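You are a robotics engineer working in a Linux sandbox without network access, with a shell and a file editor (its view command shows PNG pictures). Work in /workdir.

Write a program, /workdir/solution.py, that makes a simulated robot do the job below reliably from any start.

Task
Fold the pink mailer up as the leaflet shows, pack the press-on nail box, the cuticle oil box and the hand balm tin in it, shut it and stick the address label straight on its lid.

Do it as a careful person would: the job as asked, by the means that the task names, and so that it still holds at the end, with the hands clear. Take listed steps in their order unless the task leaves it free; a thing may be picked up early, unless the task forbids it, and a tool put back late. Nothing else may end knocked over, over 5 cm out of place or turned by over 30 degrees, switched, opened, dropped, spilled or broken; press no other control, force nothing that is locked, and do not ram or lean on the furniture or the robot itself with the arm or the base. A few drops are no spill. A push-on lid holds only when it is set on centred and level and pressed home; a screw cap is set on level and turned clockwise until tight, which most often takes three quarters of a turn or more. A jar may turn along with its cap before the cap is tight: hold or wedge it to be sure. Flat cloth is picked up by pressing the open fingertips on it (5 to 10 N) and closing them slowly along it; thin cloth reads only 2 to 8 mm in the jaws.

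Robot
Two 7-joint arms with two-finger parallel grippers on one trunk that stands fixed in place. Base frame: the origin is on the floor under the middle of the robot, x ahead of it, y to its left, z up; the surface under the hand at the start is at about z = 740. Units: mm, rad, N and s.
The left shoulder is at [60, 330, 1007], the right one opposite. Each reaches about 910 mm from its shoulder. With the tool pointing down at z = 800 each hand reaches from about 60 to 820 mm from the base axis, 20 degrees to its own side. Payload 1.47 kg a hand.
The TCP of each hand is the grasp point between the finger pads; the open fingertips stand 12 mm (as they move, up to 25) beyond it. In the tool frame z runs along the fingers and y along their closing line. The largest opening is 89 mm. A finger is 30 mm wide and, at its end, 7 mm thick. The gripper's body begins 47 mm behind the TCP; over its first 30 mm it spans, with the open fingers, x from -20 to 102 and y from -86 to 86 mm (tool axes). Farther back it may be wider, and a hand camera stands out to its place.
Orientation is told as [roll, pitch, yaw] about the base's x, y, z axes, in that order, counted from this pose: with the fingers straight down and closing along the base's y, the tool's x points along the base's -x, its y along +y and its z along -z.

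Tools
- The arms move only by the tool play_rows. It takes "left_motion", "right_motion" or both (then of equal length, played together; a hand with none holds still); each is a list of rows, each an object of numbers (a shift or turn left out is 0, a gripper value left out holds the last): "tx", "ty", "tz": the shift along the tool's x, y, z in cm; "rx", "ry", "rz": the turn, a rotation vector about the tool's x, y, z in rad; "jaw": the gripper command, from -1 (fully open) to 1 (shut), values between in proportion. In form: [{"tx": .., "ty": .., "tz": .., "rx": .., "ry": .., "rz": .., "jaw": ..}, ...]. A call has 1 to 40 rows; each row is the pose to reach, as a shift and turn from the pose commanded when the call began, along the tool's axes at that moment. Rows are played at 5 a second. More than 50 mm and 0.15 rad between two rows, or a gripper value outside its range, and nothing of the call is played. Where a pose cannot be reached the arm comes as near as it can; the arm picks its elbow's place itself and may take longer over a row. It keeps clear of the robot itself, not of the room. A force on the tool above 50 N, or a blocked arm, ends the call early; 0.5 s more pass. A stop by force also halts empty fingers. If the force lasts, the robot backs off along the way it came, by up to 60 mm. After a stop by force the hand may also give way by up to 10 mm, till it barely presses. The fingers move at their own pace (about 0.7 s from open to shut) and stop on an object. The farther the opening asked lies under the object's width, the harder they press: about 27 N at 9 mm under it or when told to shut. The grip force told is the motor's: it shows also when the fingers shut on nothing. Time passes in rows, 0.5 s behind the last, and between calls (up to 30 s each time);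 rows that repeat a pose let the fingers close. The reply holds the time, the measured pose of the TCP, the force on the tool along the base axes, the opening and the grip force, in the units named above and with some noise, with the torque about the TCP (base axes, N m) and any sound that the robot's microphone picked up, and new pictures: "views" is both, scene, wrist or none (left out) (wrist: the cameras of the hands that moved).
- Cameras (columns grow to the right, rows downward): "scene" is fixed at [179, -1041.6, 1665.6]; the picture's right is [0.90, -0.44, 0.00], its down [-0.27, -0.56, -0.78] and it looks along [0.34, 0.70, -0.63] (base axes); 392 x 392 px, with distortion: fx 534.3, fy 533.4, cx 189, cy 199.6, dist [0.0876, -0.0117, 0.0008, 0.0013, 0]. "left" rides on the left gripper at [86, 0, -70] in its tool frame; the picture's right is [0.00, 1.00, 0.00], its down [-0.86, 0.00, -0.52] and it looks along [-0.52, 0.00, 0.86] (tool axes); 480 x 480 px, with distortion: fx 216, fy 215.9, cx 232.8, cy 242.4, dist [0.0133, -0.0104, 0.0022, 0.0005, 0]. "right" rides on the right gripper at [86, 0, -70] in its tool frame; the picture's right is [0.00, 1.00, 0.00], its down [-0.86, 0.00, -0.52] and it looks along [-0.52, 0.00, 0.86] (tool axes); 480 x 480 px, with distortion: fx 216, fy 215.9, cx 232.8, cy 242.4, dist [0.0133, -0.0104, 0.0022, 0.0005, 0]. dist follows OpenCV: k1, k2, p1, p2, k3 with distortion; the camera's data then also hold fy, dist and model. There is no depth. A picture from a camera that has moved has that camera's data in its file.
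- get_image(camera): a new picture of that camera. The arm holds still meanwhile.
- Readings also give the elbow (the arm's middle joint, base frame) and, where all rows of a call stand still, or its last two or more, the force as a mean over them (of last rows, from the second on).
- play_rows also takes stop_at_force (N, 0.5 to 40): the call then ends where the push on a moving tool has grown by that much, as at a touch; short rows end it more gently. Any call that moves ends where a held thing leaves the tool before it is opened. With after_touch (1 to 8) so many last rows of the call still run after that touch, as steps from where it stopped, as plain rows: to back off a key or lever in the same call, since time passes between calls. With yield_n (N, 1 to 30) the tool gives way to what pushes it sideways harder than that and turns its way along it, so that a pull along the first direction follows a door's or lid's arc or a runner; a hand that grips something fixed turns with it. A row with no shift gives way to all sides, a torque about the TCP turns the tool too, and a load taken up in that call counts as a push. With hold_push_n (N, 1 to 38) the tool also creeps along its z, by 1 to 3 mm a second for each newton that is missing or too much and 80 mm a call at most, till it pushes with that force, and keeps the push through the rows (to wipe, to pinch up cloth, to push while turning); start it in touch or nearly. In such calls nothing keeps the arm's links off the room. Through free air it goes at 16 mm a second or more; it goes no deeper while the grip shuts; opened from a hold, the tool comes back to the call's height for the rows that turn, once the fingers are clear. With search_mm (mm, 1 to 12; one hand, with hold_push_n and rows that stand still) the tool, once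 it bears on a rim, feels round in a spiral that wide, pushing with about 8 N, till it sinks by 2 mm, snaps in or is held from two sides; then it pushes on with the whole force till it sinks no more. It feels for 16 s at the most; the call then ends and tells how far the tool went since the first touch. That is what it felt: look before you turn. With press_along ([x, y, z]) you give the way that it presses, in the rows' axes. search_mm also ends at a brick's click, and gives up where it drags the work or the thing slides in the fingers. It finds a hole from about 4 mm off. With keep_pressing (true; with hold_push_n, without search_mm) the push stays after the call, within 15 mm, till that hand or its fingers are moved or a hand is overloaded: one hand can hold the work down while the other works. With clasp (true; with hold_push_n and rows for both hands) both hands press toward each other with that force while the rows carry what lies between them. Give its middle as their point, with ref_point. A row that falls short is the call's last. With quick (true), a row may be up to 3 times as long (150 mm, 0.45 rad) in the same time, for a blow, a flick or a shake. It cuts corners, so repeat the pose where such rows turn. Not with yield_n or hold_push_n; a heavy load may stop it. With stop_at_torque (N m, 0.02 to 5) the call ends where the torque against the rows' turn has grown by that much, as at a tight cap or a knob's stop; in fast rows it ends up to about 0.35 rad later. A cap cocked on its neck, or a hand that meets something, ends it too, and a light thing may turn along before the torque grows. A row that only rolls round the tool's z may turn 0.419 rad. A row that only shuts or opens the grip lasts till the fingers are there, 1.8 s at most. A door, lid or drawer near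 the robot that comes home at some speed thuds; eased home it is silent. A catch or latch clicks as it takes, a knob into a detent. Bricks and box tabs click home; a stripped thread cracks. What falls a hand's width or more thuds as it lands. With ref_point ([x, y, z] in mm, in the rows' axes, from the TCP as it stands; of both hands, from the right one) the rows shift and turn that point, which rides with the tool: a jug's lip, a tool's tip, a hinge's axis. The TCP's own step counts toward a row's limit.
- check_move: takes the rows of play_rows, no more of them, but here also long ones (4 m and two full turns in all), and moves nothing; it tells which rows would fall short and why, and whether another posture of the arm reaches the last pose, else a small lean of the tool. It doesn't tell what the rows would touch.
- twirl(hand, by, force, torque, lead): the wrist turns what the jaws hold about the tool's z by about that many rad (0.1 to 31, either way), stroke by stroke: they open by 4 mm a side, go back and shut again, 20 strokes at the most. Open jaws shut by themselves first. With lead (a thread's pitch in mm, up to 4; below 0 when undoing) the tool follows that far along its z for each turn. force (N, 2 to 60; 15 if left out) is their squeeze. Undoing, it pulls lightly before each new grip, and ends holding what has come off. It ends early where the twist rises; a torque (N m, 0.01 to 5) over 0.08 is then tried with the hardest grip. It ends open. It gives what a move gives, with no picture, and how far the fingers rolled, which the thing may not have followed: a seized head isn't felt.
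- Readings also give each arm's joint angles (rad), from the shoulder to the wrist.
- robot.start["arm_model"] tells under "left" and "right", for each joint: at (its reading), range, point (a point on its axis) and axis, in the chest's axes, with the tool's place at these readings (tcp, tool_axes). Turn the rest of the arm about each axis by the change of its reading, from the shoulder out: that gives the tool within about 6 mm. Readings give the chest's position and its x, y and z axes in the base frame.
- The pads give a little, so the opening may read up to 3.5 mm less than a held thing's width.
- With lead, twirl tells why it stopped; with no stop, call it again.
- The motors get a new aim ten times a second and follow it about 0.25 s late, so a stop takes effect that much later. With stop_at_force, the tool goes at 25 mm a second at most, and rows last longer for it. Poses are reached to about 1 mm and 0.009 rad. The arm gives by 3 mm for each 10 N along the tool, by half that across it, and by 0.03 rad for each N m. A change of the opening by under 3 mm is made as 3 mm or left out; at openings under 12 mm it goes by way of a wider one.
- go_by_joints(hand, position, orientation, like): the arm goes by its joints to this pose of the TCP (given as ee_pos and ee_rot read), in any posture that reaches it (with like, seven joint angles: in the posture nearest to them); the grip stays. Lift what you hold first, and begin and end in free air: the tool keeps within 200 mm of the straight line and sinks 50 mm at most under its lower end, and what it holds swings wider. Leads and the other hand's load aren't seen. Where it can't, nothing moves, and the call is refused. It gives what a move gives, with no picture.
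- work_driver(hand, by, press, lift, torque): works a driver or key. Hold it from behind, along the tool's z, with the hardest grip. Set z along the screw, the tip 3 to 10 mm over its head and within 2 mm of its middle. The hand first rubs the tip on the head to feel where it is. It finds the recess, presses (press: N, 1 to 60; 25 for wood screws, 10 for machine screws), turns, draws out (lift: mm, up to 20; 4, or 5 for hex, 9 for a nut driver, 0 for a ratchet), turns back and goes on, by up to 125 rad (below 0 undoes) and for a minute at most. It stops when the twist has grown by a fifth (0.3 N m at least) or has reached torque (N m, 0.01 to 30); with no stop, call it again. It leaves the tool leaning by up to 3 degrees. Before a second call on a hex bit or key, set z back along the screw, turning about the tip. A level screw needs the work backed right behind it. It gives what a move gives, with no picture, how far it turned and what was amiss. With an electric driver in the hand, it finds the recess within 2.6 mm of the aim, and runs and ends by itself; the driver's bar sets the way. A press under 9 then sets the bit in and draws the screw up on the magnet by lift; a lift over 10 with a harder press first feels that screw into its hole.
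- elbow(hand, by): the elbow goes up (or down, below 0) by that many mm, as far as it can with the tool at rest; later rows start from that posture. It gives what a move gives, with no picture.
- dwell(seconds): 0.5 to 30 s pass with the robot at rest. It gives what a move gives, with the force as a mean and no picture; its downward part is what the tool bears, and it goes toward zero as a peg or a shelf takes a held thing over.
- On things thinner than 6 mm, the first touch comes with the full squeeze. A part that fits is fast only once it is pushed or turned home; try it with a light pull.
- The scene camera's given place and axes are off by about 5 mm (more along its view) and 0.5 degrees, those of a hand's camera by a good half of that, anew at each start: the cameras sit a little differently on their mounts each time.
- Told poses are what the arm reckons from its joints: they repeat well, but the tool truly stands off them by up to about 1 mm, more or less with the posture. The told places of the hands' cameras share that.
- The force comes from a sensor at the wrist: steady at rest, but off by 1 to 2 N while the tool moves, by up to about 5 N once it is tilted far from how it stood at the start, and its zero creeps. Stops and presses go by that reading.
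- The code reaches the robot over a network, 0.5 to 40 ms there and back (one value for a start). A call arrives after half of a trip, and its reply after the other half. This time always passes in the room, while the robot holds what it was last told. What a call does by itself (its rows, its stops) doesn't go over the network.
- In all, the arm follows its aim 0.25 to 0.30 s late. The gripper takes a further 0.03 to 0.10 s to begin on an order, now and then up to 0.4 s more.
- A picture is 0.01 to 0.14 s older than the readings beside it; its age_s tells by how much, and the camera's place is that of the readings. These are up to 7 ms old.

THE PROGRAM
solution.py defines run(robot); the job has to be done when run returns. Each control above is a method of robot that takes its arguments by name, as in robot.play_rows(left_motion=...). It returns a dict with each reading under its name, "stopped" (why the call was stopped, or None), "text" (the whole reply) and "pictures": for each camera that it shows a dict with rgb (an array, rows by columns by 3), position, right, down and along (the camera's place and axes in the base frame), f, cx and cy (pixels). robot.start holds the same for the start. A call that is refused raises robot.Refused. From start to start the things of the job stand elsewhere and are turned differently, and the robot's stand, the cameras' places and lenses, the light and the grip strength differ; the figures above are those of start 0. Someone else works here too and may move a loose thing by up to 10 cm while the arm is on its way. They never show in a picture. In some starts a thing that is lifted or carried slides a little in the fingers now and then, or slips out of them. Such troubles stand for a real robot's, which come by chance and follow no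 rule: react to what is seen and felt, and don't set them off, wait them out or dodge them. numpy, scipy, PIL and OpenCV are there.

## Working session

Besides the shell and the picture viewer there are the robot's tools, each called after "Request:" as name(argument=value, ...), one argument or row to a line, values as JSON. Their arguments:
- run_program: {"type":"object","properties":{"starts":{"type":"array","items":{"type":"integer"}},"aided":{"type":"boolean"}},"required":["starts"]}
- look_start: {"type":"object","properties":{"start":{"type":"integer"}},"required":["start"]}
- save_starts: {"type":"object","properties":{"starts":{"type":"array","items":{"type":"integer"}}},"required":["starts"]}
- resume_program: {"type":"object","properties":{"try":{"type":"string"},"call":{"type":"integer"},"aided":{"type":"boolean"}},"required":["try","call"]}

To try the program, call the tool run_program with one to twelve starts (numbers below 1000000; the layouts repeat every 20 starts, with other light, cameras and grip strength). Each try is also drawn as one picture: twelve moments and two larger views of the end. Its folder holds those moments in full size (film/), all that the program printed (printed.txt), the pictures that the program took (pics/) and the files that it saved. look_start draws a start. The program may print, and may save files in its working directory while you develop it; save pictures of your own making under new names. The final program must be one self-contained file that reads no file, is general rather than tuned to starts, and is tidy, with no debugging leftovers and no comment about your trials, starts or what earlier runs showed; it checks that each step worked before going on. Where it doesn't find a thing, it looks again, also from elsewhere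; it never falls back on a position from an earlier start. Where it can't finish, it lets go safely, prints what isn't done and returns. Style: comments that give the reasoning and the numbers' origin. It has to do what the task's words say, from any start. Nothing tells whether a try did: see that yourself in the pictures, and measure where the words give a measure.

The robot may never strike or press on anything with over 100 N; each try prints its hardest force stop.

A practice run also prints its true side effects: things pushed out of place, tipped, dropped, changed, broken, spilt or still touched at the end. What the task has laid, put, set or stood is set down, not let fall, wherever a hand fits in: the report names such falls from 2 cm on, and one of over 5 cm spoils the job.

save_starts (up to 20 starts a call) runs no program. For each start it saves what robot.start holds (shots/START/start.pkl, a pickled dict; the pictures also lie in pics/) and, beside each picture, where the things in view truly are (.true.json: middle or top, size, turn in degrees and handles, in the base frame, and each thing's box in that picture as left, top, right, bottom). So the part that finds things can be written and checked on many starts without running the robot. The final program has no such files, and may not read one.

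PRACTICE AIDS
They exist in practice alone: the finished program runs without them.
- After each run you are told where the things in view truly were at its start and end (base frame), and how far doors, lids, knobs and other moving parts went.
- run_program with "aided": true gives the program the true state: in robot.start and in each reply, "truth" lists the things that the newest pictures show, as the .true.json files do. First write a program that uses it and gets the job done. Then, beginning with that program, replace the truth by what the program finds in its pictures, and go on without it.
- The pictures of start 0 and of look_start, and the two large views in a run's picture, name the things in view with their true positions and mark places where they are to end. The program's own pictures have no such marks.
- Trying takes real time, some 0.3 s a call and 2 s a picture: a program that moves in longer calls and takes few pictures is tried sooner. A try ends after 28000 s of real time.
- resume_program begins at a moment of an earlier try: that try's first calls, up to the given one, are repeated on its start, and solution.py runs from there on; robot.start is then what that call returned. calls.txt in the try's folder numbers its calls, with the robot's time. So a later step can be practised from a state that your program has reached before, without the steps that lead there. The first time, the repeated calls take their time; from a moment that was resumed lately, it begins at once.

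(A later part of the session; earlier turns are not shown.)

Request:
run_program(
  starts=[61,62,63,64,65,66,68,70,73,76,79,81],
  aided=true,
)

```text
start 61: the program ran to its end; ended at 323 s after 176 calls; force stops 0; side effects: none; picture: runs/074_start61/film.png
truly, at the start (base frame, mm): pink mailer middle [591.0, -167.0, 741.0], turned -109.0 degrees; press-on nail box middle [573.0, 176.0, 748.0], turned 54.0 degrees; pink mailer inside top [595.0, -168.0, 743.0], turned -109.0 degrees; cuticle oil box middle [668.0, 158.0, 750.0], turned -67.0 degrees; hand balm tin middle [765.0, 102.0, 749.0], turned -95.0 degrees; address label middle [614.0, -435.0, 815.0], turned -96.0 degrees; pink mailer left front ear middle [549.0, -23.0, 741.0], turned to -0.0 degrees (shut 90.0, open 0.0); pink mailer left inner wall middle [656.0, 16.0, 741.0], turned to 0.0 degrees (shut 90.0, open 0.0); pink mailer left wall top middle [645.0, -15.0, 741.0], turned to 0.0 degrees (shut 90.0, open 0.0); pink mailer left outer wall middle [634.0, -46.0, 741.0], turned to -0.0 degrees (shut 90.0, open 0.0); pink mailer right front ear middle [469.0, -252.0, 741.0], turned to -0.0 degrees (shut 90.0, open 0.0); pink mailer front wall middle [508.0, -137.0, 741.0], turned to 0.0 degrees (shut 90.0, open 0.0); pink mailer right wall top middle [538.0, -318.0, 741.0], turned to 0.0 degrees (shut 90.0, open 0.0); pink mailer right outer wall middle [549.0, -287.0, 741.0], turned to -0.0 degrees (shut 90.0, open 0.0); pink mailer right inner wall middle [527.0, -349.0, 741.0], turned to 0.0 degrees (shut 90.0, open 0.0); pink mailer left back ear middle [714.0, -81.0, 741.0], turned to 0.0 degrees (shut 90.0, open 0.0)
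truly, at the end (base frame, mm): pink mailer middle [494.0, -129.0, 742.0], turned -91.0 degrees; press-on nail box middle [573.0, 176.0, 748.0], turned 54.0 degrees; pink mailer inside top [498.0, -130.0, 743.0], turned -91.0 degrees; cuticle oil box middle [668.0, 158.0, 750.0], turned -67.0 degrees; hand balm tin middle [765.0, 102.0, 749.0], turned -95.0 degrees; address label middle [614.0, -435.0, 815.0], turned -96.0 degrees; pink mailer right front ear middle [430.0, -226.0, 780.0], turned to 84.5 degrees (shut 90.0, open 0.0); pink mailer right inner wall middle [491.0, -323.0, 742.0], turned to -0.0 degrees (shut 90.0, open 0.0); pink mailer right lid wing middle [602.0, -240.0, 848.0], turned to -0.2 degrees (shut 90.0, open 0.0); pink mailer right wall top middle [491.0, -290.0, 741.0], turned to 0.0 degrees (shut 90.0, open 0.0); pink mailer left wall top middle [497.0, 8.0, 789.0], turned to 37.4 degrees (shut 90.0, open 0.0); pink mailer left inner wall middle [497.0, -18.0, 806.0], turned to 67.4 degrees (shut 90.0, open 0.0); pink mailer right outer wall middle [492.0, -257.0, 742.0], turned to -0.0 degrees (shut 90.0, open 0.0); pink mailer right back ear middle [539.0, -229.0, 778.0], turned to 82.2 degrees (shut 90.0, open 0.0); pink mailer left front ear middle [434.0, -31.0, 780.0], turned to 85.9 degrees (shut 90.0, open 0.0); pink mailer left lid wing middle [606.0, -23.0, 848.0], turned to 0.2 degrees (shut 90.0, open 0.0)
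truly, parts that move: pink mailer left front ear turns from 90 (shut) to 0 (open) degrees: -0 at the start, -0 to 89.5 on the way, 85.9 at the end; pink mailer left inner wall turns from 90 (shut) to 0 (open) degrees: 0 at the start, 0 to 109.7 on the way, 67.4 at the end; pink mailer left wall top turns from 90 (shut) to 0 (open) degrees: 0 at the start, 0 to 71.6 on the way, 37.4 at the end; pink mailer left outer wall turns from 90 (shut) to 0 (open) degrees: -0 at the start, -1.8 to 89.5 on the way, 48.6 at the end; pink mailer right front ear turns from 90 (shut) to 0 (open) degrees: -0 at the start, -0 to 90.2 on the way, 84.5 at the end; pink mailer front wall turns from 90 (shut) to 0 (open) degrees: 0 at the start, -25.7 to 92.3 on the way, 41.6 at the end; pink mailer right wall top turns from 90 (shut) to 0 (open) degrees: 0 at the start, 0 to 0 on the way, 0 at the end; pink mailer right outer wall turns from 90 (shut) to 0 (open) degrees: -0 at the start, -0 to 0.9 on the way, -0 at the end
TROUBLE in 5 call 144
Could not roll the left side wall: the left wall did not lock.
Could not roll the left side wall: the mailer does not look as it should.
Could not roll the left side wall: the mailer does not look as it should.
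Not done: roll the left side wall, roll the right side wall, set the tray in place, pack the goods, fold the lid's flaps, shut the lid, lay the label on, press the label down.
END

start 62: the program ran to its end; ended at 555 s after 292 calls; force stops 0; side effects: none; picture: runs/074_start62/film.png
truly, at the start (base frame, mm): pink mailer middle [489.0, -63.0, 741.0], turned -96.0 degrees; press-on nail box middle [468.0, 258.0, 748.0], turned -52.0 degrees; pink mailer inside top [493.0, -63.0, 743.0], turned -96.0 degrees; cuticle oil box middle [557.0, 268.0, 750.0], turned -105.0 degrees; hand balm tin middle [640.0, 169.0, 749.0], turned -104.0 degrees; address label middle [481.0, -393.0, 815.0], turned -83.0 degrees; pink mailer right front ear middle [390.0, -174.0, 741.0], turned to -0.0 degrees (shut 90.0, open 0.0); pink mailer right outer wall middle [477.0, -190.0, 741.0], turned to -0.0 degrees (shut 90.0, open 0.0); pink mailer right wall top middle [473.0, -223.0, 741.0], turned to 0.0 degrees (shut 90.0, open 0.0); pink mailer front wall middle [402.0, -54.0, 741.0], turned to 0.0 degrees (shut 90.0, open 0.0); pink mailer right inner wall middle [470.0, -255.0, 741.0], turned to 0.0 degrees (shut 90.0, open 0.0); pink mailer right back ear middle [564.0, -192.0, 741.0], turned to 0.0 degrees (shut 90.0, open 0.0); pink mailer back wall middle [578.0, -72.0, 741.0], turned to -0.0 degrees (shut 90.0, open 0.0); pink mailer left inner wall middle [509.0, 130.0, 741.0], turned to 0.0 degrees (shut 90.0, open 0.0); pink mailer left front ear middle [415.0, 67.0, 741.0], turned to -0.0 degrees (shut 90.0, open 0.0); pink mailer left wall top middle [506.0, 97.0, 741.0], turned to 0.0 degrees (shut 90.0, open 0.0)
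truly, at the end (base frame, mm): pink mailer middle [412.0, -84.0, 741.0], turned -92.0 degrees; address label middle [414.0, -105.0, 800.0], turned -91.0 degrees; label feeder middle [531.0, -387.0, 777.0], turned -83.0 degrees; pink mailer left wall top middle [415.0, 11.0, 801.0], turned to 86.5 degrees (shut 90.0, open 0.0); pink mailer right wall top middle [409.0, -180.0, 801.0], turned to 86.9 degrees (shut 90.0, open 0.0); pink mailer left outer wall middle [415.0, 14.0, 771.0], turned to 89.5 degrees (shut 90.0, open 0.0); pink mailer right outer wall middle [409.0, -183.0, 771.0], turned to 89.5 degrees (shut 90.0, open 0.0); pink mailer left inner wall middle [415.0, 7.0, 772.0], turned to 92.8 degrees (shut 90.0, open 0.0); pink mailer left lid wing middle [415.0, 2.0, 776.0], turned to 91.6 degrees (shut 90.0, open 0.0); pink mailer right inner wall middle [409.0, -176.0, 772.0], turned to 92.4 degrees (shut 90.0, open 0.0); pink mailer lid middle [412.0, -84.0, 798.0], turned to 91.4 degrees (shut 90.0, open 0.0); pink mailer front wall middle [353.0, -83.0, 771.0], turned to 89.4 degrees (shut 90.0, open 0.0); pink mailer tuck flap middle [356.0, -83.0, 770.0], turned to 88.1 degrees (shut 90.0, open 0.0); pink mailer back wall middle [470.0, -86.0, 771.0], turned to 90.9 degrees (shut 90.0, open 0.0)
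truly, parts that move: pink mailer right front ear turns from 90 (shut) to 0 (open) degrees: -0 at the start, -0 to 90.8 on the way, 89.5 at the end; pink mailer right outer wall turns from 90 (shut) to 0 (open) degrees: -0 at the start, -0 to 90.4 on the way, 89.5 at the end; pink mailer right wall top turns from 90 (shut) to 0 (open) degrees: 0 at the start, 0 to 98.5 on the way, 86.9 at the end; pink mailer front wall turns from 90 (shut) to 0 (open) degrees: 0 at the start, -23.1 to 90.5 on the way, 89.4 at the end; pink mailer right inner wall turns from 90 (shut) to 0 (open) degrees: 0 at the start, 0 to 100.8 on the way, 92.4 at the end; pink mailer right back ear turns from 90 (shut) to 0 (open) degrees: 0 at the start, 0 to 90.7 on the way, 89.5 at the end; pink mailer back wall turns from 90 (shut) to 0 (open) degrees: -0 at the start, -0 to 137.7 on the way, 90.9 at the end; pink mailer left inner wall turns from 90 (shut) to 0 (open) degrees: 0 at the start, 0 to 99.4 on the way, 92.8 at the end
END

start 63: the program ran to its end; ended at 321 s after 180 calls; force stops 0; side effects: none; picture: runs/074_start63/film.png
truly, at the start (base frame, mm): pink mailer middle [553.0, 10.0, 741.0], turned -81.0 degrees; press-on nail box middle [516.0, 360.0, 748.0], turned -118.0 degrees; pink mailer inside top [557.0, 11.0, 743.0], turned -81.0 degrees; cuticle oil box middle [615.0, 373.0, 750.0], turned -75.0 degrees; hand balm tin middle [713.0, 283.0, 749.0], turned -83.0 degrees; address label middle [553.0, -314.0, 815.0], turned -61.0 degrees; pink mailer left inner wall middle [523.0, 201.0, 741.0], turned to 0.0 degrees (shut 90.0, open 0.0); pink mailer left wall top middle [528.0, 169.0, 741.0], turned to 0.0 degrees (shut 90.0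, open 0.0); pink mailer left back ear middle [620.0, 144.0, 741.0], turned to 0.0 degrees (shut 90.0, open 0.0); pink mailer left outer wall middle [533.0, 137.0, 741.0], turned to -0.0 degrees (shut 90.0, open 0.0); pink mailer left lid wing middle [710.0, 145.0, 741.0], turned to 0.0 degrees (shut 90.0, open 0.0); pink mailer front wall middle [466.0, -3.0, 741.0], turned to 0.0 degrees (shut 90.0, open 0.0); pink mailer left front ear middle [448.0, 116.0, 741.0], turned to -0.0 degrees (shut 90.0, open 0.0); pink mailer right front ear middle [486.0, -123.0, 741.0], turned to -0.0 degrees (shut 90.0, open 0.0); pink mailer right outer wall middle [573.0, -116.0, 741.0], turned to -0.0 degrees (shut 90.0, open 0.0); pink mailer right wall top middle [578.0, -148.0, 741.0], turned to 0.0 degrees (shut 90.0, open 0.0)
truly, at the end (base frame, mm): pink mailer middle [446.0, -26.0, 741.0], turned -90.0 degrees; press-on nail box middle [516.0, 360.0, 748.0], turned -118.0 degrees; pink mailer inside top [450.0, -26.0, 743.0], turned -90.0 degrees; cuticle oil box middle [615.0, 373.0, 750.0], turned -75.0 degrees; hand balm tin middle [713.0, 283.0, 749.0], turned -83.0 degrees; address label middle [553.0, -314.0, 815.0], turned -61.0 degrees; pink mailer right front ear middle [381.0, -123.0, 780.0], turned to 84.4 degrees (shut 90.0, open 0.0); pink mailer left lid wing middle [558.0, 81.0, 847.0], turned to 0.2 degrees (shut 90.0, open 0.0); pink mailer front wall middle [365.0, -26.0, 760.0], turned to 39.2 degrees (shut 90.0, open 0.0); pink mailer left wall top middle [447.0, 110.0, 790.0], turned to 38.3 degrees (shut 90.0, open 0.0); pink mailer right wall top middle [445.0, -187.0, 742.0], turned to 0.0 degrees (shut 90.0, open 0.0); pink mailer right outer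 wall middle [445.0, -154.0, 741.0], turned to -0.0 degrees (shut 90.0, open 0.0); pink mailer right inner wall middle [445.0, -220.0, 742.0], turned to 0.0 degrees (shut 90.0, open 0.0); pink mailer left inner wall middle [447.0, 84.0, 806.0], turned to 65.7 degrees (shut 90.0, open 0.0); pink mailer right back ear middle [492.0, -125.0, 778.0], turned to 82.3 degrees (shut 90.0, open 0.0); pink mailer left back ear middle [494.0, 72.0, 778.0], turned to 81.7 degrees (shut 90.0, open 0.0)
truly, parts that move: pink mailer left inner wall turns from 90 (shut) to 0 (open) degrees: 0 at the start, 0 to 104.1 on the way, 65.7 at the end; pink mailer left wall top turns from 90 (shut) to 0 (open) degrees: 0 at the start, 0 to 76.1 on the way, 38.3 at the end; pink mailer left back ear turns from 90 (shut) to 0 (open) degrees: 0 at the start, 0 to 89.7 on the way, 81.7 at the end; pink mailer left outer wall turns from 90 (shut) to 0 (open) degrees: -0 at the start, -2 to 90.2 on the way, 49.8 at the end; pink mailer left lid wing turns from 90 (shut) to 0 (open) degrees: 0 at the start, 0 to 0.2 on the way, 0.2 at the end; pink mailer front wall turns from 90 (shut) to 0 (open) degrees: 0 at the start, -21.8 to 91.9 on the way, 39.2 at the end; pink mailer left front ear turns from 90 (shut) to 0 (open) degrees: -0 at the start, -0 to 89.7 on the way, 84.7 at the end; pink mailer right front ear turns from 90 (shut) to 0 (open) degrees: -0 at the start, -0 to 90.9 on the way, 84.4 at the end
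TROUBLE in 5 call 143
Could not roll the left side wall: the left wall did not lock.
TROUBLE in 5 call 164
Could not roll the left side wall: the mailer does not look as it should.
Could not roll the left side wall: the mailer does not look as it should.
Not done: roll the left side wall, roll the right side wall, set the tray in place, pack the goods, fold the lid's flaps, shut the lid, lay the label on, press the label down.
END

start 64: the program ran to its end; ended at 546 s after 294 calls; force stops 0; side effects: none; picture: runs/074_start64/film.png
truly, at the start (base frame, mm): pink mailer middle [552.0, -115.0, 741.0], turned -78.0 degrees; press-on nail box middle [544.0, 143.0, 748.0], turned 173.0 degrees; pink mailer inside top [555.0, -114.0, 743.0], turned -78.0 degrees; cuticle oil box middle [630.0, 234.0, 750.0], turned -120.0 degrees; hand balm tin middle [706.0, 119.0, 749.0], turned -99.0 degrees; address label middle [558.0, -429.0, 815.0], turned -95.0 degrees; pink mailer right front ear middle [491.0, -251.0, 741.0], turned to -0.0 degrees (shut 90.0, open 0.0); pink mailer front wall middle [465.0, -133.0, 741.0], turned to 0.0 degrees (shut 90.0, open 0.0); pink mailer right outer wall middle [578.0, -240.0, 741.0], turned to -0.0 degrees (shut 90.0, open 0.0); pink mailer right wall top middle [585.0, -272.0, 741.0], turned to 0.0 degrees (shut 90.0, open 0.0); pink mailer right inner wall middle [591.0, -304.0, 741.0], turned to 0.0 degrees (shut 90.0, open 0.0); pink mailer left inner wall middle [512.0, 74.0, 741.0], turned to 0.0 degrees (shut 90.0, open 0.0); pink mailer left front ear middle [441.0, -14.0, 741.0], turned to -0.0 degrees (shut 90.0, open 0.0); pink mailer left wall top middle [518.0, 43.0, 741.0], turned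 to 0.0 degrees (shut 90.0, open 0.0); pink mailer left outer wall middle [525.0, 11.0, 741.0], turned to -0.0 degrees (shut 90.0, open 0.0); label feeder middle [609.0, -434.0, 777.0], turned -95.0 degrees
truly, at the end (base frame, mm): pink mailer middle [453.0, -179.0, 741.0], turned -90.0 degrees; address label middle [451.0, -199.0, 800.0], turned -91.0 degrees; pink mailer right wall top middle [453.0, -274.0, 801.0], turned to 87.2 degrees (shut 90.0, open 0.0); pink mailer left wall top middle [453.0, -83.0, 801.0], turned to 87.3 degrees (shut 90.0, open 0.0); label feeder middle [609.0, -434.0, 777.0], turned -95.0 degrees; pink mailer right outer wall middle [453.0, -277.0, 771.0], turned to 89.5 degrees (shut 90.0, open 0.0); pink mailer left outer wall middle [453.0, -80.0, 771.0], turned to 89.5 degrees (shut 90.0, open 0.0); pink mailer right inner wall middle [453.0, -270.0, 772.0], turned to 92.1 degrees (shut 90.0, open 0.0); pink mailer left inner wall middle [453.0, -87.0, 772.0], turned to 92.0 degrees (shut 90.0, open 0.0); pink mailer left lid wing middle [453.0, -92.0, 776.0], turned to 91.9 degrees (shut 90.0, open 0.0); pink mailer right lid wing middle [453.0, -261.0, 777.0], turned to 103.2 degrees (shut 90.0, open 0.0); pink mailer lid middle [453.0, -179.0, 798.0], turned to 91.5 degrees (shut 90.0, open 0.0); pink mailer front wall middle [393.0, -179.0, 771.0], turned to 89.4 degrees (shut 90.0, open 0.0); pink mailer tuck flap middle [397.0, -179.0, 770.0], turned to 88.1 degrees (shut 90.0, open 0.0); pink mailer back wall middle [511.0, -179.0, 771.0], turned to 90.8 degrees (shut 90.0, open 0.0)
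truly, parts that move: pink mailer right front ear turns from 90 (shut) to 0 (open) degrees: -0 at the start, -0 to 91 on the way, 89.5 at the end; pink mailer front wall turns from 90 (shut) to 0 (open) degrees: 0 at the start, -21.3 to 92 on the way, 89.4 at the end; pink mailer right outer wall turns from 90 (shut) to 0 (open) degrees: -0 at the start, -0 to 90.4 on the way, 89.5 at the end; pink mailer right wall top turns from 90 (shut) to 0 (open) degrees: 0 at the start, 0 to 99.2 on the way, 87.2 at the end; pink mailer right inner wall turns from 90 (shut) to 0 (open) degrees: 0 at the start, 0 to 99.9 on the way, 92.1 at the end; pink mailer left inner wall turns from 90 (shut) to 0 (open) degrees: 0 at the start, 0 to 100.5 on the way, 92 at the end; pink mailer left front ear turns from 90 (shut) to 0 (open) degrees: -0 at the start, -0 to 90 on the way, 89.5 at the end; pink mailer left wall top turns from 90 (shut) to 0 (open) degrees: 0 at the start, 0 to 99.4 on the way, 87.3 at the end
END

start 65: the program ran to its end; ended at 565 s after 296 calls; force stops 0; side effects: none; picture: runs/074_start65/film.png
truly, at the start (base frame, mm): pink mailer middle [541.0, 91.0, 741.0], turned -83.0 degrees; press-on nail box middle [512.0, 423.0, 748.0], turned 52.0 degrees; pink mailer inside top [545.0, 91.0, 743.0], turned -83.0 degrees; cuticle oil box middle [616.0, 423.0, 750.0], turned 5.0 degrees; hand balm tin middle [719.0, 356.0, 749.0], turned -84.0 degrees; address label middle [590.0, -250.0, 815.0], turned -82.0 degrees; pink mailer right front ear middle [468.0, -39.0, 741.0], turned to -0.0 degrees (shut 90.0, open 0.0); pink mailer right wall top middle [559.0, -69.0, 741.0], turned to 0.0 degrees (shut 90.0, open 0.0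); pink mailer right inner wall middle [563.0, -101.0, 741.0], turned to 0.0 degrees (shut 90.0, open 0.0); pink mailer right outer wall middle [555.0, -36.0, 741.0], turned to -0.0 degrees (shut 90.0, open 0.0); pink mailer front wall middle [453.0, 81.0, 741.0], turned to 0.0 degrees (shut 90.0, open 0.0); pink mailer right back ear middle [641.0, -20.0, 741.0], turned to 0.0 degrees (shut 90.0, open 0.0); label feeder middle [641.0, -242.0, 777.0], turned -82.0 degrees; pink mailer left inner wall middle [519.0, 283.0, 741.0], turned to 0.0 degrees (shut 90.0, open 0.0); pink mailer left front ear middle [440.0, 201.0, 741.0], turned to -0.0 degrees (shut 90.0, open 0.0); pink mailer left wall top middle [523.0, 251.0, 741.0], turned to 0.0 degrees (shut 90.0, open 0.0)
truly, at the end (base frame, mm): pink mailer middle [451.0, -66.0, 741.0], turned -90.0 degrees; address label middle [452.0, -87.0, 800.0], turned -90.0 degrees; pink mailer left wall top middle [450.0, 29.0, 801.0], turned to 87.6 degrees (shut 90.0, open 0.0); pink mailer right wall top middle [452.0, -162.0, 801.0], turned to 85.9 degrees (shut 90.0, open 0.0); pink mailer left outer wall middle [450.0, 32.0, 771.0], turned to 89.5 degrees (shut 90.0, open 0.0); pink mailer right outer wall middle [452.0, -165.0, 771.0], turned to 89.5 degrees (shut 90.0, open 0.0); pink mailer left inner wall middle [450.0, 25.0, 772.0], turned to 91.7 degrees (shut 90.0, open 0.0); pink mailer left lid wing middle [450.0, 20.0, 776.0], turned to 92.0 degrees (shut 90.0, open 0.0); pink mailer right inner wall middle [452.0, -158.0, 772.0], turned to 93.4 degrees (shut 90.0, open 0.0); label feeder middle [641.0, -242.0, 777.0], turned -82.0 degrees; pink mailer lid middle [451.0, -66.0, 798.0], turned to 91.2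 degrees (shut 90.0, open 0.0); pink mailer front wall middle [392.0, -67.0, 771.0], turned to 89.3 degrees (shut 90.0, open 0.0); pink mailer tuck flap middle [395.0, -67.0, 770.0], turned to 88.4 degrees (shut 90.0, open 0.0); pink mailer back wall middle [509.0, -66.0, 771.0], turned to 91.1 degrees (shut 90.0, open 0.0)
truly, parts that move: pink mailer right front ear turns from 90 (shut) to 0 (open) degrees: -0 at the start, -0 to 90.1 on the way, 89.5 at the end; pink mailer right wall top turns from 90 (shut) to 0 (open) degrees: 0 at the start, 0 to 99.3 on the way, 85.9 at the end; pink mailer right inner wall turns from 90 (shut) to 0 (open) degrees: 0 at the start, 0 to 100.6 on the way, 93.4 at the end; pink mailer right outer wall turns from 90 (shut) to 0 (open) degrees: -0 at the start, -0 to 90.4 on the way, 89.5 at the end; pink mailer front wall turns from 90 (shut) to 0 (open) degrees: 0 at the start, -20.4 to 89.4 on the way, 89.3 at the end; pink mailer right back ear turns from 90 (shut) to 0 (open) degrees: 0 at the start, -0.6 to 90.1 on the way, 89.5 at the end; pink mailer left inner wall turns from 90 (shut) to 0 (open) degrees: 0 at the start, 0 to 99.6 on the way, 91.7 at the end; pink mailer left front ear turns from 90 (shut) to 0 (open) degrees: -0 at the start, -0 to 90 on the way, 89.5 at the end
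END

start 66: the program ran to its end; ended at 576 s after 305 calls; force stops 0; side effects: none; picture: runs/074_start66/film.png
truly, at the start (base frame, mm): pink mailer middle [550.0, -32.0, 741.0], turned -98.0 degrees; press-on nail box middle [516.0, 259.0, 748.0], turned -20.0 degrees; pink mailer inside top [554.0, -33.0, 743.0], turned -98.0 degrees; cuticle oil box middle [600.0, 323.0, 750.0], turned -97.0 degrees; hand balm tin middle [698.0, 213.0, 749.0], turned -101.0 degrees; address label middle [538.0, -340.0, 815.0], turned -96.0 degrees; pink mailer right front ear middle [447.0, -141.0, 741.0], turned to -0.0 degrees (shut 90.0, open 0.0); pink mailer right outer wall middle [533.0, -159.0, 741.0], turned to -0.0 degrees (shut 90.0, open 0.0); pink mailer right wall top middle [528.0, -192.0, 741.0], turned to 0.0 degrees (shut 90.0, open 0.0); pink mailer right inner wall middle [524.0, -224.0, 741.0], turned to 0.0 degrees (shut 90.0, open 0.0); pink mailer front wall middle [462.0, -21.0, 741.0], turned to 0.0 degrees (shut 90.0, open 0.0); pink mailer left front ear middle [479.0, 99.0, 741.0], turned to -0.0 degrees (shut 90.0, open 0.0); pink mailer right back ear middle [620.0, -164.0, 741.0], turned to 0.0 degrees (shut 90.0, open 0.0); pink mailer left inner wall middle [575.0, 159.0, 741.0], turned to 0.0 degrees (shut 90.0, open 0.0); label feeder middle [589.0, -345.0, 777.0], turned -96.0 degrees; pink mailer left wall top middle [571.0, 127.0, 741.0], turned to 0.0 degrees (shut 90.0, open 0.0)
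truly, at the end (base frame, mm): pink mailer middle [446.0, -67.0, 741.0], turned -89.0 degrees; address label middle [447.0, -89.0, 800.0], turned -89.0 degrees; pink mailer right wall top middle [448.0, -163.0, 801.0], turned to 87.7 degrees (shut 90.0, open 0.0); pink mailer left wall top middle [445.0, 28.0, 801.0], turned to 86.2 degrees (shut 90.0, open 0.0); label feeder middle [589.0, -345.0, 777.0], turned -96.0 degrees; pink mailer right outer wall middle [448.0, -166.0, 771.0], turned to 89.5 degrees (shut 90.0, open 0.0); pink mailer left outer wall middle [445.0, 31.0, 771.0], turned to 89.5 degrees (shut 90.0, open 0.0); pink mailer right inner wall middle [447.0, -159.0, 772.0], turned to 91.6 degrees (shut 90.0, open 0.0); pink mailer right lid wing middle [448.0, -149.0, 777.0], turned to 103.2 degrees (shut 90.0, open 0.0); pink mailer left inner wall middle [445.0, 24.0, 772.0], turned to 93.1 degrees (shut 90.0, open 0.0); pink mailer left lid wing middle [445.0, 19.0, 776.0], turned to 91.7 degrees (shut 90.0, open 0.0); pink mailer lid middle [447.0, -67.0, 798.0], turned to 91.4 degrees (shut 90.0, open 0.0); pink mailer front wall middle [387.0, -68.0, 771.0], turned to 89.4 degrees (shut 90.0, open 0.0); pink mailer tuck flap middle [390.0, -68.0, 770.0], turned to 88.1 degrees (shut 90.0, open 0.0); pink mailer back wall middle [505.0, -66.0, 771.0], turned to 90.8 degrees (shut 90.0, open 0.0)
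truly, parts that move: pink mailer right front ear turns from 90 (shut) to 0 (open) degrees: -0 at the start, -0 to 91.1 on the way, 89.5 at the end; pink mailer right outer wall turns from 90 (shut) to 0 (open) degrees: -0 at the start, -0 to 90.4 on the way, 89.5 at the end; pink mailer right wall top turns from 90 (shut) to 0 (open) degrees: 0 at the start, 0 to 99 on the way, 87.7 at the end; pink mailer right inner wall turns from 90 (shut) to 0 (open) degrees: 0 at the start, 0 to 100.1 on the way, 91.6 at the end; pink mailer front wall turns from 90 (shut) to 0 (open) degrees: 0 at the start, -24.3 to 90.7 on the way, 89.4 at the end; pink mailer left front ear turns from 90 (shut) to 0 (open) degrees: -0 at the start, -0 to 90.1 on the way, 89.5 at the end; pink mailer right back ear turns from 90 (shut) to 0 (open) degrees: 0 at the start, 0 to 90.9 on the way, 89.5 at the end; pink mailer left inner wall turns from 90 (shut) to 0 (open) degrees: 0 at the start, 0 to 100.5 on the way, 93.1 at the end
END

start 68: the program ran to its end; ended at 358 s after 200 calls; force stops 0; side effects: none; picture: runs/074_start68/film.png
truly, at the start (base frame, mm): pink mailer middle [502.0, -87.0, 741.0], turned -93.0 degrees; press-on nail box middle [469.0, 211.0, 748.0], turned -91.0 degrees; pink mailer inside top [506.0, -87.0, 743.0], turned -93.0 degrees; cuticle oil box middle [577.0, 215.0, 750.0], turned -66.0 degrees; hand balm tin middle [638.0, 133.0, 749.0], turned -90.0 degrees; address label middle [537.0, -437.0, 815.0], turned -92.0 degrees; pink mailer right front ear middle [409.0, -203.0, 741.0], turned to -0.0 degrees (shut 90.0, open 0.0); pink mailer right outer wall middle [496.0, -214.0, 741.0], turned to -0.0 degrees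 (shut 90.0, open 0.0); pink mailer right wall top middle [494.0, -247.0, 741.0], turned to 0.0 degrees (shut 90.0, open 0.0); pink mailer right inner wall middle [492.0, -279.0, 741.0], turned to 0.0 degrees (shut 90.0, open 0.0); pink mailer front wall middle [414.0, -82.0, 741.0], turned to 0.0 degrees (shut 90.0, open 0.0); pink mailer left inner wall middle [512.0, 106.0, 741.0], turned to 0.0 degrees (shut 90.0, open 0.0); pink mailer right back ear middle [583.0, -212.0, 741.0], turned to 0.0 degrees (shut 90.0, open 0.0); pink mailer left wall top middle [510.0, 74.0, 741.0], turned to 0.0 degrees (shut 90.0, open 0.0); pink mailer left front ear middle [421.0, 39.0, 741.0], turned to -0.0 degrees (shut 90.0, open 0.0); pink mailer left outer wall middle [509.0, 41.0, 741.0], turned to -0.0 degrees (shut 90.0, open 0.0)
truly, at the end (base frame, mm): pink mailer middle [473.0, -104.0, 741.0], turned -90.0 degrees; press-on nail box middle [465.0, 296.0, 748.0], turned -91.0 degrees; pink mailer inside top [477.0, -104.0, 743.0], turned -90.0 degrees; cuticle oil box middle [577.0, 215.0, 750.0], turned -66.0 degrees; address label middle [537.0, -437.0, 815.0], turned -92.0 degrees; pink mailer left wall top middle [474.0, 35.0, 788.0], turned to 47.3 degrees (shut 90.0, open 0.0); pink mailer left inner wall middle [474.0, 9.0, 806.0], turned to 56.6 degrees (shut 90.0, open 0.0); pink mailer right inner wall middle [472.0, -297.0, 742.0], turned to 0.0 degrees (shut 90.0, open 0.0); label feeder middle [588.0, -438.0, 777.0], turned -92.0 degrees; pink mailer left lid wing middle [586.0, 4.0, 846.0], turned to 0.1 degrees (shut 90.0, open 0.0); pink mailer right lid wing middle [585.0, -213.0, 846.0], turned to 0.2 degrees (shut 90.0, open 0.0); pink mailer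 left front ear middle [411.0, -5.0, 780.0], turned to 83.6 degrees (shut 90.0, open 0.0); pink mailer right wall top middle [472.0, -264.0, 742.0], turned to 0.0 degrees (shut 90.0, open 0.0); pink mailer right front ear middle [409.0, -201.0, 780.0], turned to 83.4 degrees (shut 90.0, open 0.0); pink mailer left outer wall middle [474.0, 15.0, 763.0], turned to 47.1 degrees (shut 90.0, open 0.0); pink mailer left back ear middle [522.0, -5.0, 778.0], turned to 82.1 degrees (shut 90.0, open 0.0)
truly, parts that move: pink mailer right front ear turns from 90 (shut) to 0 (open) degrees: -0 at the start, -0 to 90.9 on the way, 83.4 at the end; pink mailer right outer wall turns from 90 (shut) to 0 (open) degrees: -0 at the start, -0 to 0.9 on the way, -0 at the end; pink mailer right wall top turns from 90 (shut) to 0 (open) degrees: 0 at the start, 0 to 0.1 on the way, 0 at the end; pink mailer right inner wall turns from 90 (shut) to 0 (open) degrees: 0 at the start, 0 to 0 on the way, 0 at the end; pink mailer front wall turns from 90 (shut) to 0 (open) degrees: 0 at the start, -24.9 to 92.3 on the way, 41.3 at the end; pink mailer left inner wall turns from 90 (shut) to 0 (open) degrees: 0 at the start, 0 to 109.3 on the way, 56.6 at the end; pink mailer right back ear turns from 90 (shut) to 0 (open) degrees: 0 at the start, 0 to 90.9 on the way, 81.8 at the end; pink mailer left wall top turns from 90 (shut) to 0 (open) degrees: 0 at the start, 0 to 98.7 on the way, 47.3 at the end
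TROUBLE in 5 call 145
Could not roll the left side wall: the left wall did not lock.
TROUBLE in 5 call 164
Could not roll the left side wall: the front wall could not be gripped.
TROUBLE in 5 call 191
Could not roll the left side wall: the mailer does not look as it should.
Not done: roll the left side wall, roll the right side wall, set the tray in place, pack the goods, fold the lid's flaps, shut the lid, lay the label on, press the label down.
END

start 70: the program ran to its end; ended at 562 s after 303 calls; force stops 0; side effects: none; picture: runs/074_start70/film.png
truly, at the start (base frame, mm): pink mailer middle [592.0, -117.0, 741.0], turned -112.0 degrees; press-on nail box middle [588.0, 176.0, 748.0], turned -103.0 degrees; pink mailer inside top [596.0, -119.0, 743.0], turned -112.0 degrees; cuticle oil box middle [664.0, 184.0, 750.0], turned -82.0 degrees; hand balm tin middle [737.0, 144.0, 749.0], turned -86.0 degrees; address label middle [656.0, -427.0, 815.0], turned -103.0 degrees; pink mailer left front ear middle [557.0, 28.0, 741.0], turned to -0.0 degrees (shut 90.0, open 0.0); pink mailer left inner wall middle [664.0, 62.0, 741.0], turned to 0.0 degrees (shut 90.0, open 0.0); pink mailer right front ear middle [466.0, -197.0, 741.0], turned to -0.0 degrees (shut 90.0, open 0.0); pink mailer left wall top middle [652.0, 32.0, 741.0], turned to 0.0 degrees (shut 90.0, open 0.0); pink mailer left outer wall middle [640.0, 2.0, 741.0], turned to -0.0 degrees (shut 90.0, open 0.0); pink mailer right inner wall middle [520.0, -296.0, 741.0], turned to 0.0 degrees (shut 90.0, open 0.0); pink mailer right wall top middle [532.0, -266.0, 741.0], turned to 0.0 degrees (shut 90.0, open 0.0); pink mailer right outer wall middle [544.0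, -236.0, 741.0], turned to -0.0 degrees (shut 90.0, open 0.0); pink mailer front wall middle [510.0, -84.0, 741.0], turned to 0.0 degrees (shut 90.0, open 0.0); pink mailer right back ear middle [627.0, -262.0, 741.0], turned to 0.0 degrees (shut 90.0, open 0.0)
truly, at the end (base frame, mm): pink mailer middle [500.0, -161.0, 741.0], turned -90.0 degrees; address label middle [502.0, -180.0, 800.0], turned -90.0 degrees; pink mailer right wall top middle [501.0, -256.0, 801.0], turned to 88.3 degrees (shut 90.0, open 0.0); pink mailer left wall top middle [500.0, -66.0, 801.0], turned to 85.2 degrees (shut 90.0, open 0.0); pink mailer right outer wall middle [501.0, -259.0, 771.0], turned to 89.5 degrees (shut 90.0, open 0.0); pink mailer left outer wall middle [500.0, -62.0, 771.0], turned to 89.5 degrees (shut 90.0, open 0.0); pink mailer right inner wall middle [501.0, -252.0, 772.0], turned to 91.0 degrees (shut 90.0, open 0.0); pink mailer left inner wall middle [500.0, -70.0, 772.0], turned to 94.1 degrees (shut 90.0, open 0.0); pink mailer left lid wing middle [500.0, -74.0, 776.0], turned to 91.4 degrees (shut 90.0, open 0.0); pink mailer right lid wing middle [501.0, -243.0, 777.0], turned to 103.2 degrees (shut 90.0, open 0.0); label feeder middle [706.0, -438.0, 777.0], turned -103.0 degrees; pink mailer lid middle [501.0, -161.0, 798.0], turned to 91.5 degrees (shut 90.0, open 0.0); pink mailer front wall middle [441.0, -161.0, 771.0], turned to 89.4 degrees (shut 90.0, open 0.0); pink mailer tuck flap middle [444.0, -161.0, 770.0], turned to 88.1 degrees (shut 90.0, open 0.0); pink mailer back wall middle [559.0, -161.0, 771.0], turned to 90.9 degrees (shut 90.0, open 0.0)
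truly, parts that move: pink mailer left front ear turns from 90 (shut) to 0 (open) degrees: -0 at the start, -0 to 90.1 on the way, 89.5 at the end; pink mailer left inner wall turns from 90 (shut) to 0 (open) degrees: 0 at the start, 0 to 100.3 on the way, 94.1 at the end; pink mailer right front ear turns from 90 (shut) to 0 (open) degrees: -0 at the start, -0 to 90.5 on the way, 89.5 at the end; pink mailer left wall top turns from 90 (shut) to 0 (open) degrees: 0 at the start, 0 to 98.2 on the way, 85.2 at the end; pink mailer left outer wall turns from 90 (shut) to 0 (open) degrees: -0 at the start, -2 to 90.4 on the way, 89.5 at the end; pink mailer right inner wall turns from 90 (shut) to 0 (open) degrees: 0 at the start, 0 to 99.4 on the way, 91 at the end; pink mailer right wall top turns from 90 (shut) to 0 (open) degrees: 0 at the start, 0 to 99.2 on the way, 88.3 at the end; pink mailer right outer wall turns from 90 (shut) to 0 (open) degrees: -0 at the start, -0 to 90.4 on the way, 89.5 at the end
END

start 73: the program ran to its end; ended at 563 s after 293 calls; force stops 0; side effects: none; picture: runs/074_start73/film.png
truly, at the start (base frame, mm): pink mailer middle [567.0, 63.0, 741.0], turned -85.0 degrees; press-on nail box middle [496.0, 374.0, 748.0], turned 151.0 degrees; pink mailer inside top [571.0, 63.0, 743.0], turned -85.0 degrees; cuticle oil box middle [612.0, 409.0, 750.0], turned -74.0 degrees; hand balm tin middle [716.0, 350.0, 749.0], turned -83.0 degrees; address label middle [544.0, -252.0, 815.0], turned -71.0 degrees; pink mailer right front ear middle [491.0, -66.0, 741.0], turned to -0.0 degrees (shut 90.0, open 0.0); pink mailer front wall middle [479.0, 55.0, 741.0], turned to 0.0 degrees (shut 90.0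, open 0.0); pink mailer left inner wall middle [550.0, 255.0, 741.0], turned to 0.0 degrees (shut 90.0, open 0.0); pink mailer left wall top middle [552.0, 223.0, 741.0], turned to 0.0 degrees (shut 90.0, open 0.0); pink mailer right outer wall middle [578.0, -65.0, 741.0], turned to -0.0 degrees (shut 90.0, open 0.0); pink mailer left front ear middle [469.0, 176.0, 741.0], turned to -0.0 degrees (shut 90.0, open 0.0); pink mailer right wall top middle [581.0, -97.0, 741.0], turned to 0.0 degrees (shut 90.0, open 0.0); pink mailer left outer wall middle [555.0, 190.0, 741.0], turned to -0.0 degrees (shut 90.0, open 0.0); pink mailer right inner wall middle [584.0, -130.0, 741.0], turned to 0.0 degrees (shut 90.0, open 0.0); label feeder middle [592.0, -236.0, 777.0], turned -71.0 degrees
truly, at the end (base frame, mm): pink mailer middle [456.0, 25.0, 741.0], turned -91.0 degrees; address label middle [456.0, 5.0, 801.0], turned -93.0 degrees; pink mailer right wall top middle [454.0, -70.0, 801.0], turned to 86.8 degrees (shut 90.0, open 0.0); pink mailer left wall top middle [457.0, 120.0, 801.0], turned to 87.1 degrees (shut 90.0, open 0.0); label feeder middle [592.0, -236.0, 777.0], turned -71.0 degrees; pink mailer right outer wall middle [454.0, -73.0, 771.0], turned to 89.5 degrees (shut 90.0, open 0.0); pink mailer left outer wall middle [457.0, 124.0, 771.0], turned to 89.5 degrees (shut 90.0, open 0.0); pink mailer right inner wall middle [454.0, -66.0, 772.0], turned to 92.5 degrees (shut 90.0, open 0.0); pink mailer right lid wing middle [455.0, -57.0, 777.0], turned to 103.2 degrees (shut 90.0, open 0.0); pink mailer left inner wall middle [457.0, 116.0, 772.0], turned to 92.2 degrees (shut 90.0, open 0.0); pink mailer left lid wing middle [457.0, 111.0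, 776.0], turned to 91.9 degrees (shut 90.0, open 0.0); pink mailer lid middle [456.0, 25.0, 798.0], turned to 91.4 degrees (shut 90.0, open 0.0); pink mailer front wall middle [396.0, 26.0, 771.0], turned to 89.4 degrees (shut 90.0, open 0.0); pink mailer tuck flap middle [399.0, 26.0, 770.0], turned to 88.1 degrees (shut 90.0, open 0.0); pink mailer back wall middle [514.0, 24.0, 771.0], turned to 90.9 degrees (shut 90.0, open 0.0)
truly, parts that move: pink mailer right front ear turns from 90 (shut) to 0 (open) degrees: -0 at the start, -0 to 91.9 on the way, 89.5 at the end; pink mailer front wall turns from 90 (shut) to 0 (open) degrees: 0 at the start, -23.2 to 92 on the way, 89.4 at the end; pink mailer left inner wall turns from 90 (shut) to 0 (open) degrees: 0 at the start, 0 to 101.4 on the way, 92.2 at the end; pink mailer left wall top turns from 90 (shut) to 0 (open) degrees: 0 at the start, 0 to 98.4 on the way, 87.1 at the end; pink mailer right outer wall turns from 90 (shut) to 0 (open) degrees: -0 at the start, -0 to 90.4 on the way, 89.5 at the end; pink mailer left front ear turns from 90 (shut) to 0 (open) degrees: -0 at the start, -0 to 90.1 on the way, 89.5 at the end; pink mailer right wall top turns from 90 (shut) to 0 (open) degrees: 0 at the start, 0 to 99.2 on the way, 86.8 at the end; pink mailer left outer wall turns from 90 (shut) to 0 (open) degrees: -0 at the start, -2 to 90.5 on the way, 89.5 at the end
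END

start 76: the program ran to its end; ended at 347 s after 192 calls; force stops 0; side effects: none; picture: runs/074_start76/film.png
truly, at the start (base frame, mm): pink mailer middle [496.0, 41.0, 741.0], turned -95.0 degrees; press-on nail box middle [462.0, 344.0, 748.0], turned 173.0 degrees; pink mailer inside top [499.0, 41.0, 743.0], turned -95.0 degrees; cuticle oil box middle [575.0, 414.0, 750.0], turned -143.0 degrees; hand balm tin middle [626.0, 316.0, 749.0], turned -91.0 degrees; address label middle [517.0, -253.0, 815.0], turned -77.0 degrees; pink mailer left inner wall middle [514.0, 233.0, 741.0], turned to 0.0 degrees (shut 90.0, open 0.0); pink mailer right back ear middle [571.0, -88.0, 741.0], turned to 0.0 degrees (shut 90.0, open 0.0); pink mailer right outer wall middle [483.0, -86.0, 741.0], turned to -0.0 degrees (shut 90.0, open 0.0); pink mailer back wall middle [584.0, 33.0, 741.0], turned to -0.0 degrees (shut 90.0, open 0.0); pink mailer left wall top middle [511.0, 201.0, 741.0], turned to 0.0 degrees (shut 90.0, open 0.0); pink mailer right wall top middle [480.0, -119.0, 741.0], turned to 0.0 degrees (shut 90.0, open 0.0); pink mailer left front ear middle [420.0, 170.0, 741.0], turned to -0.0 degrees (shut 90.0, open 0.0); pink mailer left outer wall middle [508.0, 168.0, 741.0], turned to -0.0 degrees (shut 90.0, open 0.0); pink mailer right lid wing middle [661.0, -84.0, 741.0], turned to 0.0 degrees (shut 90.0, open 0.0); pink mailer right inner wall middle [477.0, -151.0, 741.0], turned to 0.0 degrees (shut 90.0, open 0.0)
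truly, at the end (base frame, mm): pink mailer middle [421.0, -20.0, 741.0], turned -90.0 degrees; press-on nail box middle [462.0, 345.0, 748.0], turned 172.0 degrees; pink mailer inside top [425.0, -21.0, 743.0], turned -90.0 degrees; cuticle oil box middle [575.0, 414.0, 750.0], turned -143.0 degrees; hand balm tin middle [626.0, 316.0, 749.0], turned -91.0 degrees; address label middle [517.0, -253.0, 815.0], turned -77.0 degrees; pink mailer left wall top middle [422.0, 116.0, 790.0], turned to 37.0 degrees (shut 90.0, open 0.0); pink mailer left inner wall middle [422.0, 91.0, 807.0], turned to 66.1 degrees (shut 90.0, open 0.0); pink mailer right inner wall middle [420.0, -214.0, 742.0], turned to 0.0 degrees (shut 90.0, open 0.0); pink mailer left front ear middle [358.0, 78.0, 780.0], turned to 84.1 degrees (shut 90.0, open 0.0); pink mailer left outer wall middle [422.0, 97.0, 764.0], turned to 49.5 degrees (shut 90.0, open 0.0); pink mailer left lid wing middle [540.0, 87.0, 843.0], turned to 0.1 degrees (shut 90.0, open 0.0); pink mailer right wall top middle [420.0, -181.0, 742.0], turned to 0.0 degrees (shut 90.0, open 0.0); pink mailer right front ear middle [356.0, -118.0, 779.0], turned to 83.4 degrees (shut 90.0, open 0.0); pink mailer right lid wing middle [538.0, -130.0, 843.0], turned to 0.1 degrees (shut 90.0, open 0.0); pink mailer left back ear middle [471.0, 78.0, 778.0], turned to 82.3 degrees (shut 90.0, open 0.0)
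truly, parts that move: pink mailer left inner wall turns from 90 (shut) to 0 (open) degrees: 0 at the start, 0 to 104.7 on the way, 66.1 at the end; pink mailer right back ear turns from 90 (shut) to 0 (open) degrees: 0 at the start, 0 to 90.9 on the way, 82.9 at the end; pink mailer right outer wall turns from 90 (shut) to 0 (open) degrees: -0 at the start, -0 to 0.8 on the way, 0 at the end; pink mailer back wall turns from 90 (shut) to 0 (open) degrees: -0 at the start, -0 to 115.6 on the way, 62.8 at the end; pink mailer left wall top turns from 90 (shut) to 0 (open) degrees: 0 at the start, 0 to 73.5 on the way, 37 at the end; pink mailer right wall top turns from 90 (shut) to 0 (open) degrees: 0 at the start, 0 to 0 on the way, 0 at the end; pink mailer left front ear turns from 90 (shut) to 0 (open) degrees: -0 at the start, -0 to 89.6 on the way, 84.1 at the end; pink mailer left outer wall turns from 90 (shut) to 0 (open) degrees: -0 at the start, -1.9 to 89.7 on the way, 49.5 at the end
TROUBLE in 5 call 142
Could not roll the left side wall: the left wall did not lock.
Could not roll the left side wall: the mailer does not look as it should.
TROUBLE in 5 call 183
Could not roll the left side wall: the mailer does not look as it should.
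Not done: roll the left side wall, roll the right side wall, set the tray in place, pack the goods, fold the lid's flaps, shut the lid, lay the label on, press the label down.
END

start 79: the program ran to its end; ended at 551 s after 292 calls; force stops 0; side effects: none; picture: runs/074_start79/film.png
truly, at the start (base frame, mm): pink mailer middle [507.0, -167.0, 741.0], turned -57.0 degrees; press-on nail box middle [451.0, 178.0, 748.0], turned 115.0 degrees; pink mailer inside top [510.0, -165.0, 743.0], turned -57.0 degrees; cuticle oil box middle [555.0, 234.0, 750.0], turned 9.0 degrees; hand balm tin middle [639.0, 122.0, 749.0], turned -96.0 degrees; address label middle [482.0, -438.0, 815.0], turned -100.0 degrees; pink mailer front wall middle [433.0, -216.0, 741.0], turned to 0.0 degrees (shut 90.0, open 0.0); pink mailer right front ear middle [500.0, -317.0, 741.0], turned to -0.0 degrees (shut 90.0, open 0.0); pink mailer right outer wall middle [577.0, -275.0, 741.0], turned to -0.0 degrees (shut 90.0, open 0.0); pink mailer left front ear middle [367.0, -114.0, 741.0], turned to -0.0 degrees (shut 90.0, open 0.0); label feeder middle [533.0, -446.0, 777.0], turned -100.0 degrees; pink mailer right wall top middle [595.0, -302.0, 741.0], turned to 0.0 degrees (shut 90.0, open 0.0); pink mailer right inner wall middle [612.0, -329.0, 741.0], turned to 0.0 degrees (shut 90.0, open 0.0); pink mailer left outer wall middle [437.0, -60.0, 741.0], turned to -0.0 degrees (shut 90.0, open 0.0); pink mailer back wall middle [581.0, -119.0, 741.0], turned to -0.0 degrees (shut 90.0, open 0.0); pink mailer right back ear middle [646.0, -221.0, 741.0], turned to 0.0 degrees (shut 90.0, open 0.0)
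truly, at the end (base frame, mm): pink mailer middle [411.0, -156.0, 741.0], turned -91.0 degrees; address label middle [411.0, -177.0, 800.0], turned -91.0 degrees; label feeder middle [533.0, -446.0, 777.0], turned -100.0 degrees; pink mailer right wall top middle [409.0, -252.0, 801.0], turned to 87.6 degrees (shut 90.0, open 0.0); pink mailer left wall top middle [413.0, -61.0, 801.0], turned to 87.1 degrees (shut 90.0, open 0.0); pink mailer right outer wall middle [409.0, -255.0, 771.0], turned to 89.5 degrees (shut 90.0, open 0.0); pink mailer left outer wall middle [413.0, -58.0, 771.0], turned to 89.5 degrees (shut 90.0, open 0.0); pink mailer right inner wall middle [409.0, -248.0, 772.0], turned to 91.7 degrees (shut 90.0, open 0.0); pink mailer left inner wall middle [413.0, -65.0, 772.0], turned to 92.2 degrees (shut 90.0, open 0.0); pink mailer left lid wing middle [413.0, -70.0, 776.0], turned to 91.6 degrees (shut 90.0, open 0.0); pink mailer right lid wing middle [410.0, -238.0, 777.0], turned to 103.2 degrees (shut 90.0, open 0.0); pink mailer lid middle [412.0, -156.0, 798.0], turned to 91.4 degrees (shut 90.0, open 0.0); pink mailer front wall middle [352.0, -155.0, 771.0], turned to 89.4 degrees (shut 90.0, open 0.0); pink mailer tuck flap middle [355.0, -155.0, 770.0], turned to 88.1 degrees (shut 90.0, open 0.0); pink mailer back wall middle [469.0, -158.0, 771.0], turned to 90.9 degrees (shut 90.0, open 0.0)
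truly, parts that move: pink mailer front wall turns from 90 (shut) to 0 (open) degrees: 0 at the start, -21.9 to 91.1 on the way, 89.4 at the end; pink mailer right front ear turns from 90 (shut) to 0 (open) degrees: -0 at the start, -0 to 90.5 on the way, 89.5 at the end; pink mailer right outer wall turns from 90 (shut) to 0 (open) degrees: -0 at the start, -0 to 90.4 on the way, 89.5 at the end; pink mailer left front ear turns from 90 (shut) to 0 (open) degrees: -0 at the start, -0 to 90.1 on the way, 89.5 at the end; pink mailer right wall top turns from 90 (shut) to 0 (open) degrees: 0 at the start, 0 to 99.2 on the way, 87.6 at the end; pink mailer right inner wall turns from 90 (shut) to 0 (open) degrees: 0 at the start, 0 to 100.9 on the way, 91.7 at the end; pink mailer left outer wall turns from 90 (shut) to 0 (open) degrees: -0 at the start, -1.7 to 90.5 on the way, 89.5 at the end; pink mailer back wall turns from 90 (shut) to 0 (open) degrees: -0 at the start, -0 to 137.7 on the way, 90.9 at the end
END

start 81: the program ran to its end; ended at 539 s after 287 calls; force stops 0; side effects: none; picture: runs/074_start81/film.png
truly, at the start (base frame, mm): pink mailer middle [591.0, -167.0, 741.0], turned -109.0 degrees; press-on nail box middle [573.0, 176.0, 748.0], turned 54.0 degrees; pink mailer inside top [595.0, -168.0, 743.0], turned -109.0 degrees; cuticle oil box middle [668.0, 158.0, 750.0], turned -67.0 degrees; hand balm tin middle [765.0, 102.0, 749.0], turned -95.0 degrees; address label middle [614.0, -435.0, 815.0], turned -96.0 degrees; pink mailer right front ear middle [469.0, -252.0, 741.0], turned to -0.0 degrees (shut 90.0, open 0.0); pink mailer front wall middle [508.0, -137.0, 741.0], turned to 0.0 degrees (shut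 90.0, open 0.0); pink mailer right outer wall middle [549.0, -287.0, 741.0], turned to -0.0 degrees (shut 90.0, open 0.0); pink mailer right wall top middle [538.0, -318.0, 741.0], turned to 0.0 degrees (shut 90.0, open 0.0); pink mailer right inner wall middle [527.0, -349.0, 741.0], turned to 0.0 degrees (shut 90.0, open 0.0); pink mailer left front ear middle [549.0, -23.0, 741.0], turned to -0.0 degrees (shut 90.0, open 0.0); pink mailer right back ear middle [634.0, -310.0, 741.0], turned to 0.0 degrees (shut 90.0, open 0.0); pink mailer back wall middle [675.0, -196.0, 741.0], turned to -0.0 degrees (shut 90.0, open 0.0); pink mailer left outer wall middle [634.0, -46.0, 741.0], turned to -0.0 degrees (shut 90.0, open 0.0); pink mailer left wall top middle [645.0, -15.0, 741.0], turned to 0.0 degrees (shut 90.0, open 0.0)
truly, at the end (base frame, mm): pink mailer middle [500.0, -160.0, 741.0], turned -89.0 degrees; address label middle [500.0, -181.0, 800.0], turned -90.0 degrees; pink mailer right wall top middle [502.0, -255.0, 801.0], turned to 85.0 degrees (shut 90.0, open 0.0); pink mailer left wall top middle [499.0, -65.0, 801.0], turned to 86.3 degrees (shut 90.0, open 0.0); label feeder middle [664.0, -440.0, 777.0], turned -96.0 degrees; pink mailer right outer wall middle [502.0, -258.0, 771.0], turned to 89.5 degrees (shut 90.0, open 0.0); pink mailer left outer wall middle [499.0, -61.0, 771.0], turned to 89.5 degrees (shut 90.0, open 0.0); pink mailer right inner wall middle [502.0, -251.0, 772.0], turned to 94.3 degrees (shut 90.0, open 0.0); pink mailer left inner wall middle [499.0, -68.0, 772.0], turned to 93.0 degrees (shut 90.0, open 0.0); pink mailer left lid wing middle [499.0, -73.0, 776.0], turned to 91.8 degrees (shut 90.0, open 0.0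); pink mailer lid middle [501.0, -160.0, 798.0], turned to 91.5 degrees (shut 90.0, open 0.0); pink mailer front wall middle [441.0, -161.0, 771.0], turned to 89.4 degrees (shut 90.0, open 0.0); pink mailer tuck flap middle [444.0, -161.0, 770.0], turned to 88.1 degrees (shut 90.0, open 0.0); pink mailer back wall middle [559.0, -159.0, 771.0], turned to 90.9 degrees (shut 90.0, open 0.0)
truly, parts that move: pink mailer right front ear turns from 90 (shut) to 0 (open) degrees: -0 at the start, -0 to 91 on the way, 89.5 at the end; pink mailer front wall turns from 90 (shut) to 0 (open) degrees: 0 at the start, -22.9 to 91.3 on the way, 89.4 at the end; pink mailer right outer wall turns from 90 (shut) to 0 (open) degrees: -0 at the start, -0 to 90.4 on the way, 89.5 at the end; pink mailer right wall top turns from 90 (shut) to 0 (open) degrees: 0 at the start, 0 to 98.9 on the way, 85 at the end; pink mailer right inner wall turns from 90 (shut) to 0 (open) degrees: 0 at the start, 0 to 99.7 on the way, 94.3 at the end; pink mailer left front ear turns from 90 (shut) to 0 (open) degrees: -0 at the start, -0 to 90.1 on the way, 89.5 at the end; pink mailer right back ear turns from 90 (shut) to 0 (open) degrees: 0 at the start, 0 to 90.9 on the way, 89.5 at the end; pink mailer back wall turns from 90 (shut) to 0 (open) degrees: -0 at the start, -0 to 138 on the way, 90.9 at the end
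END
```

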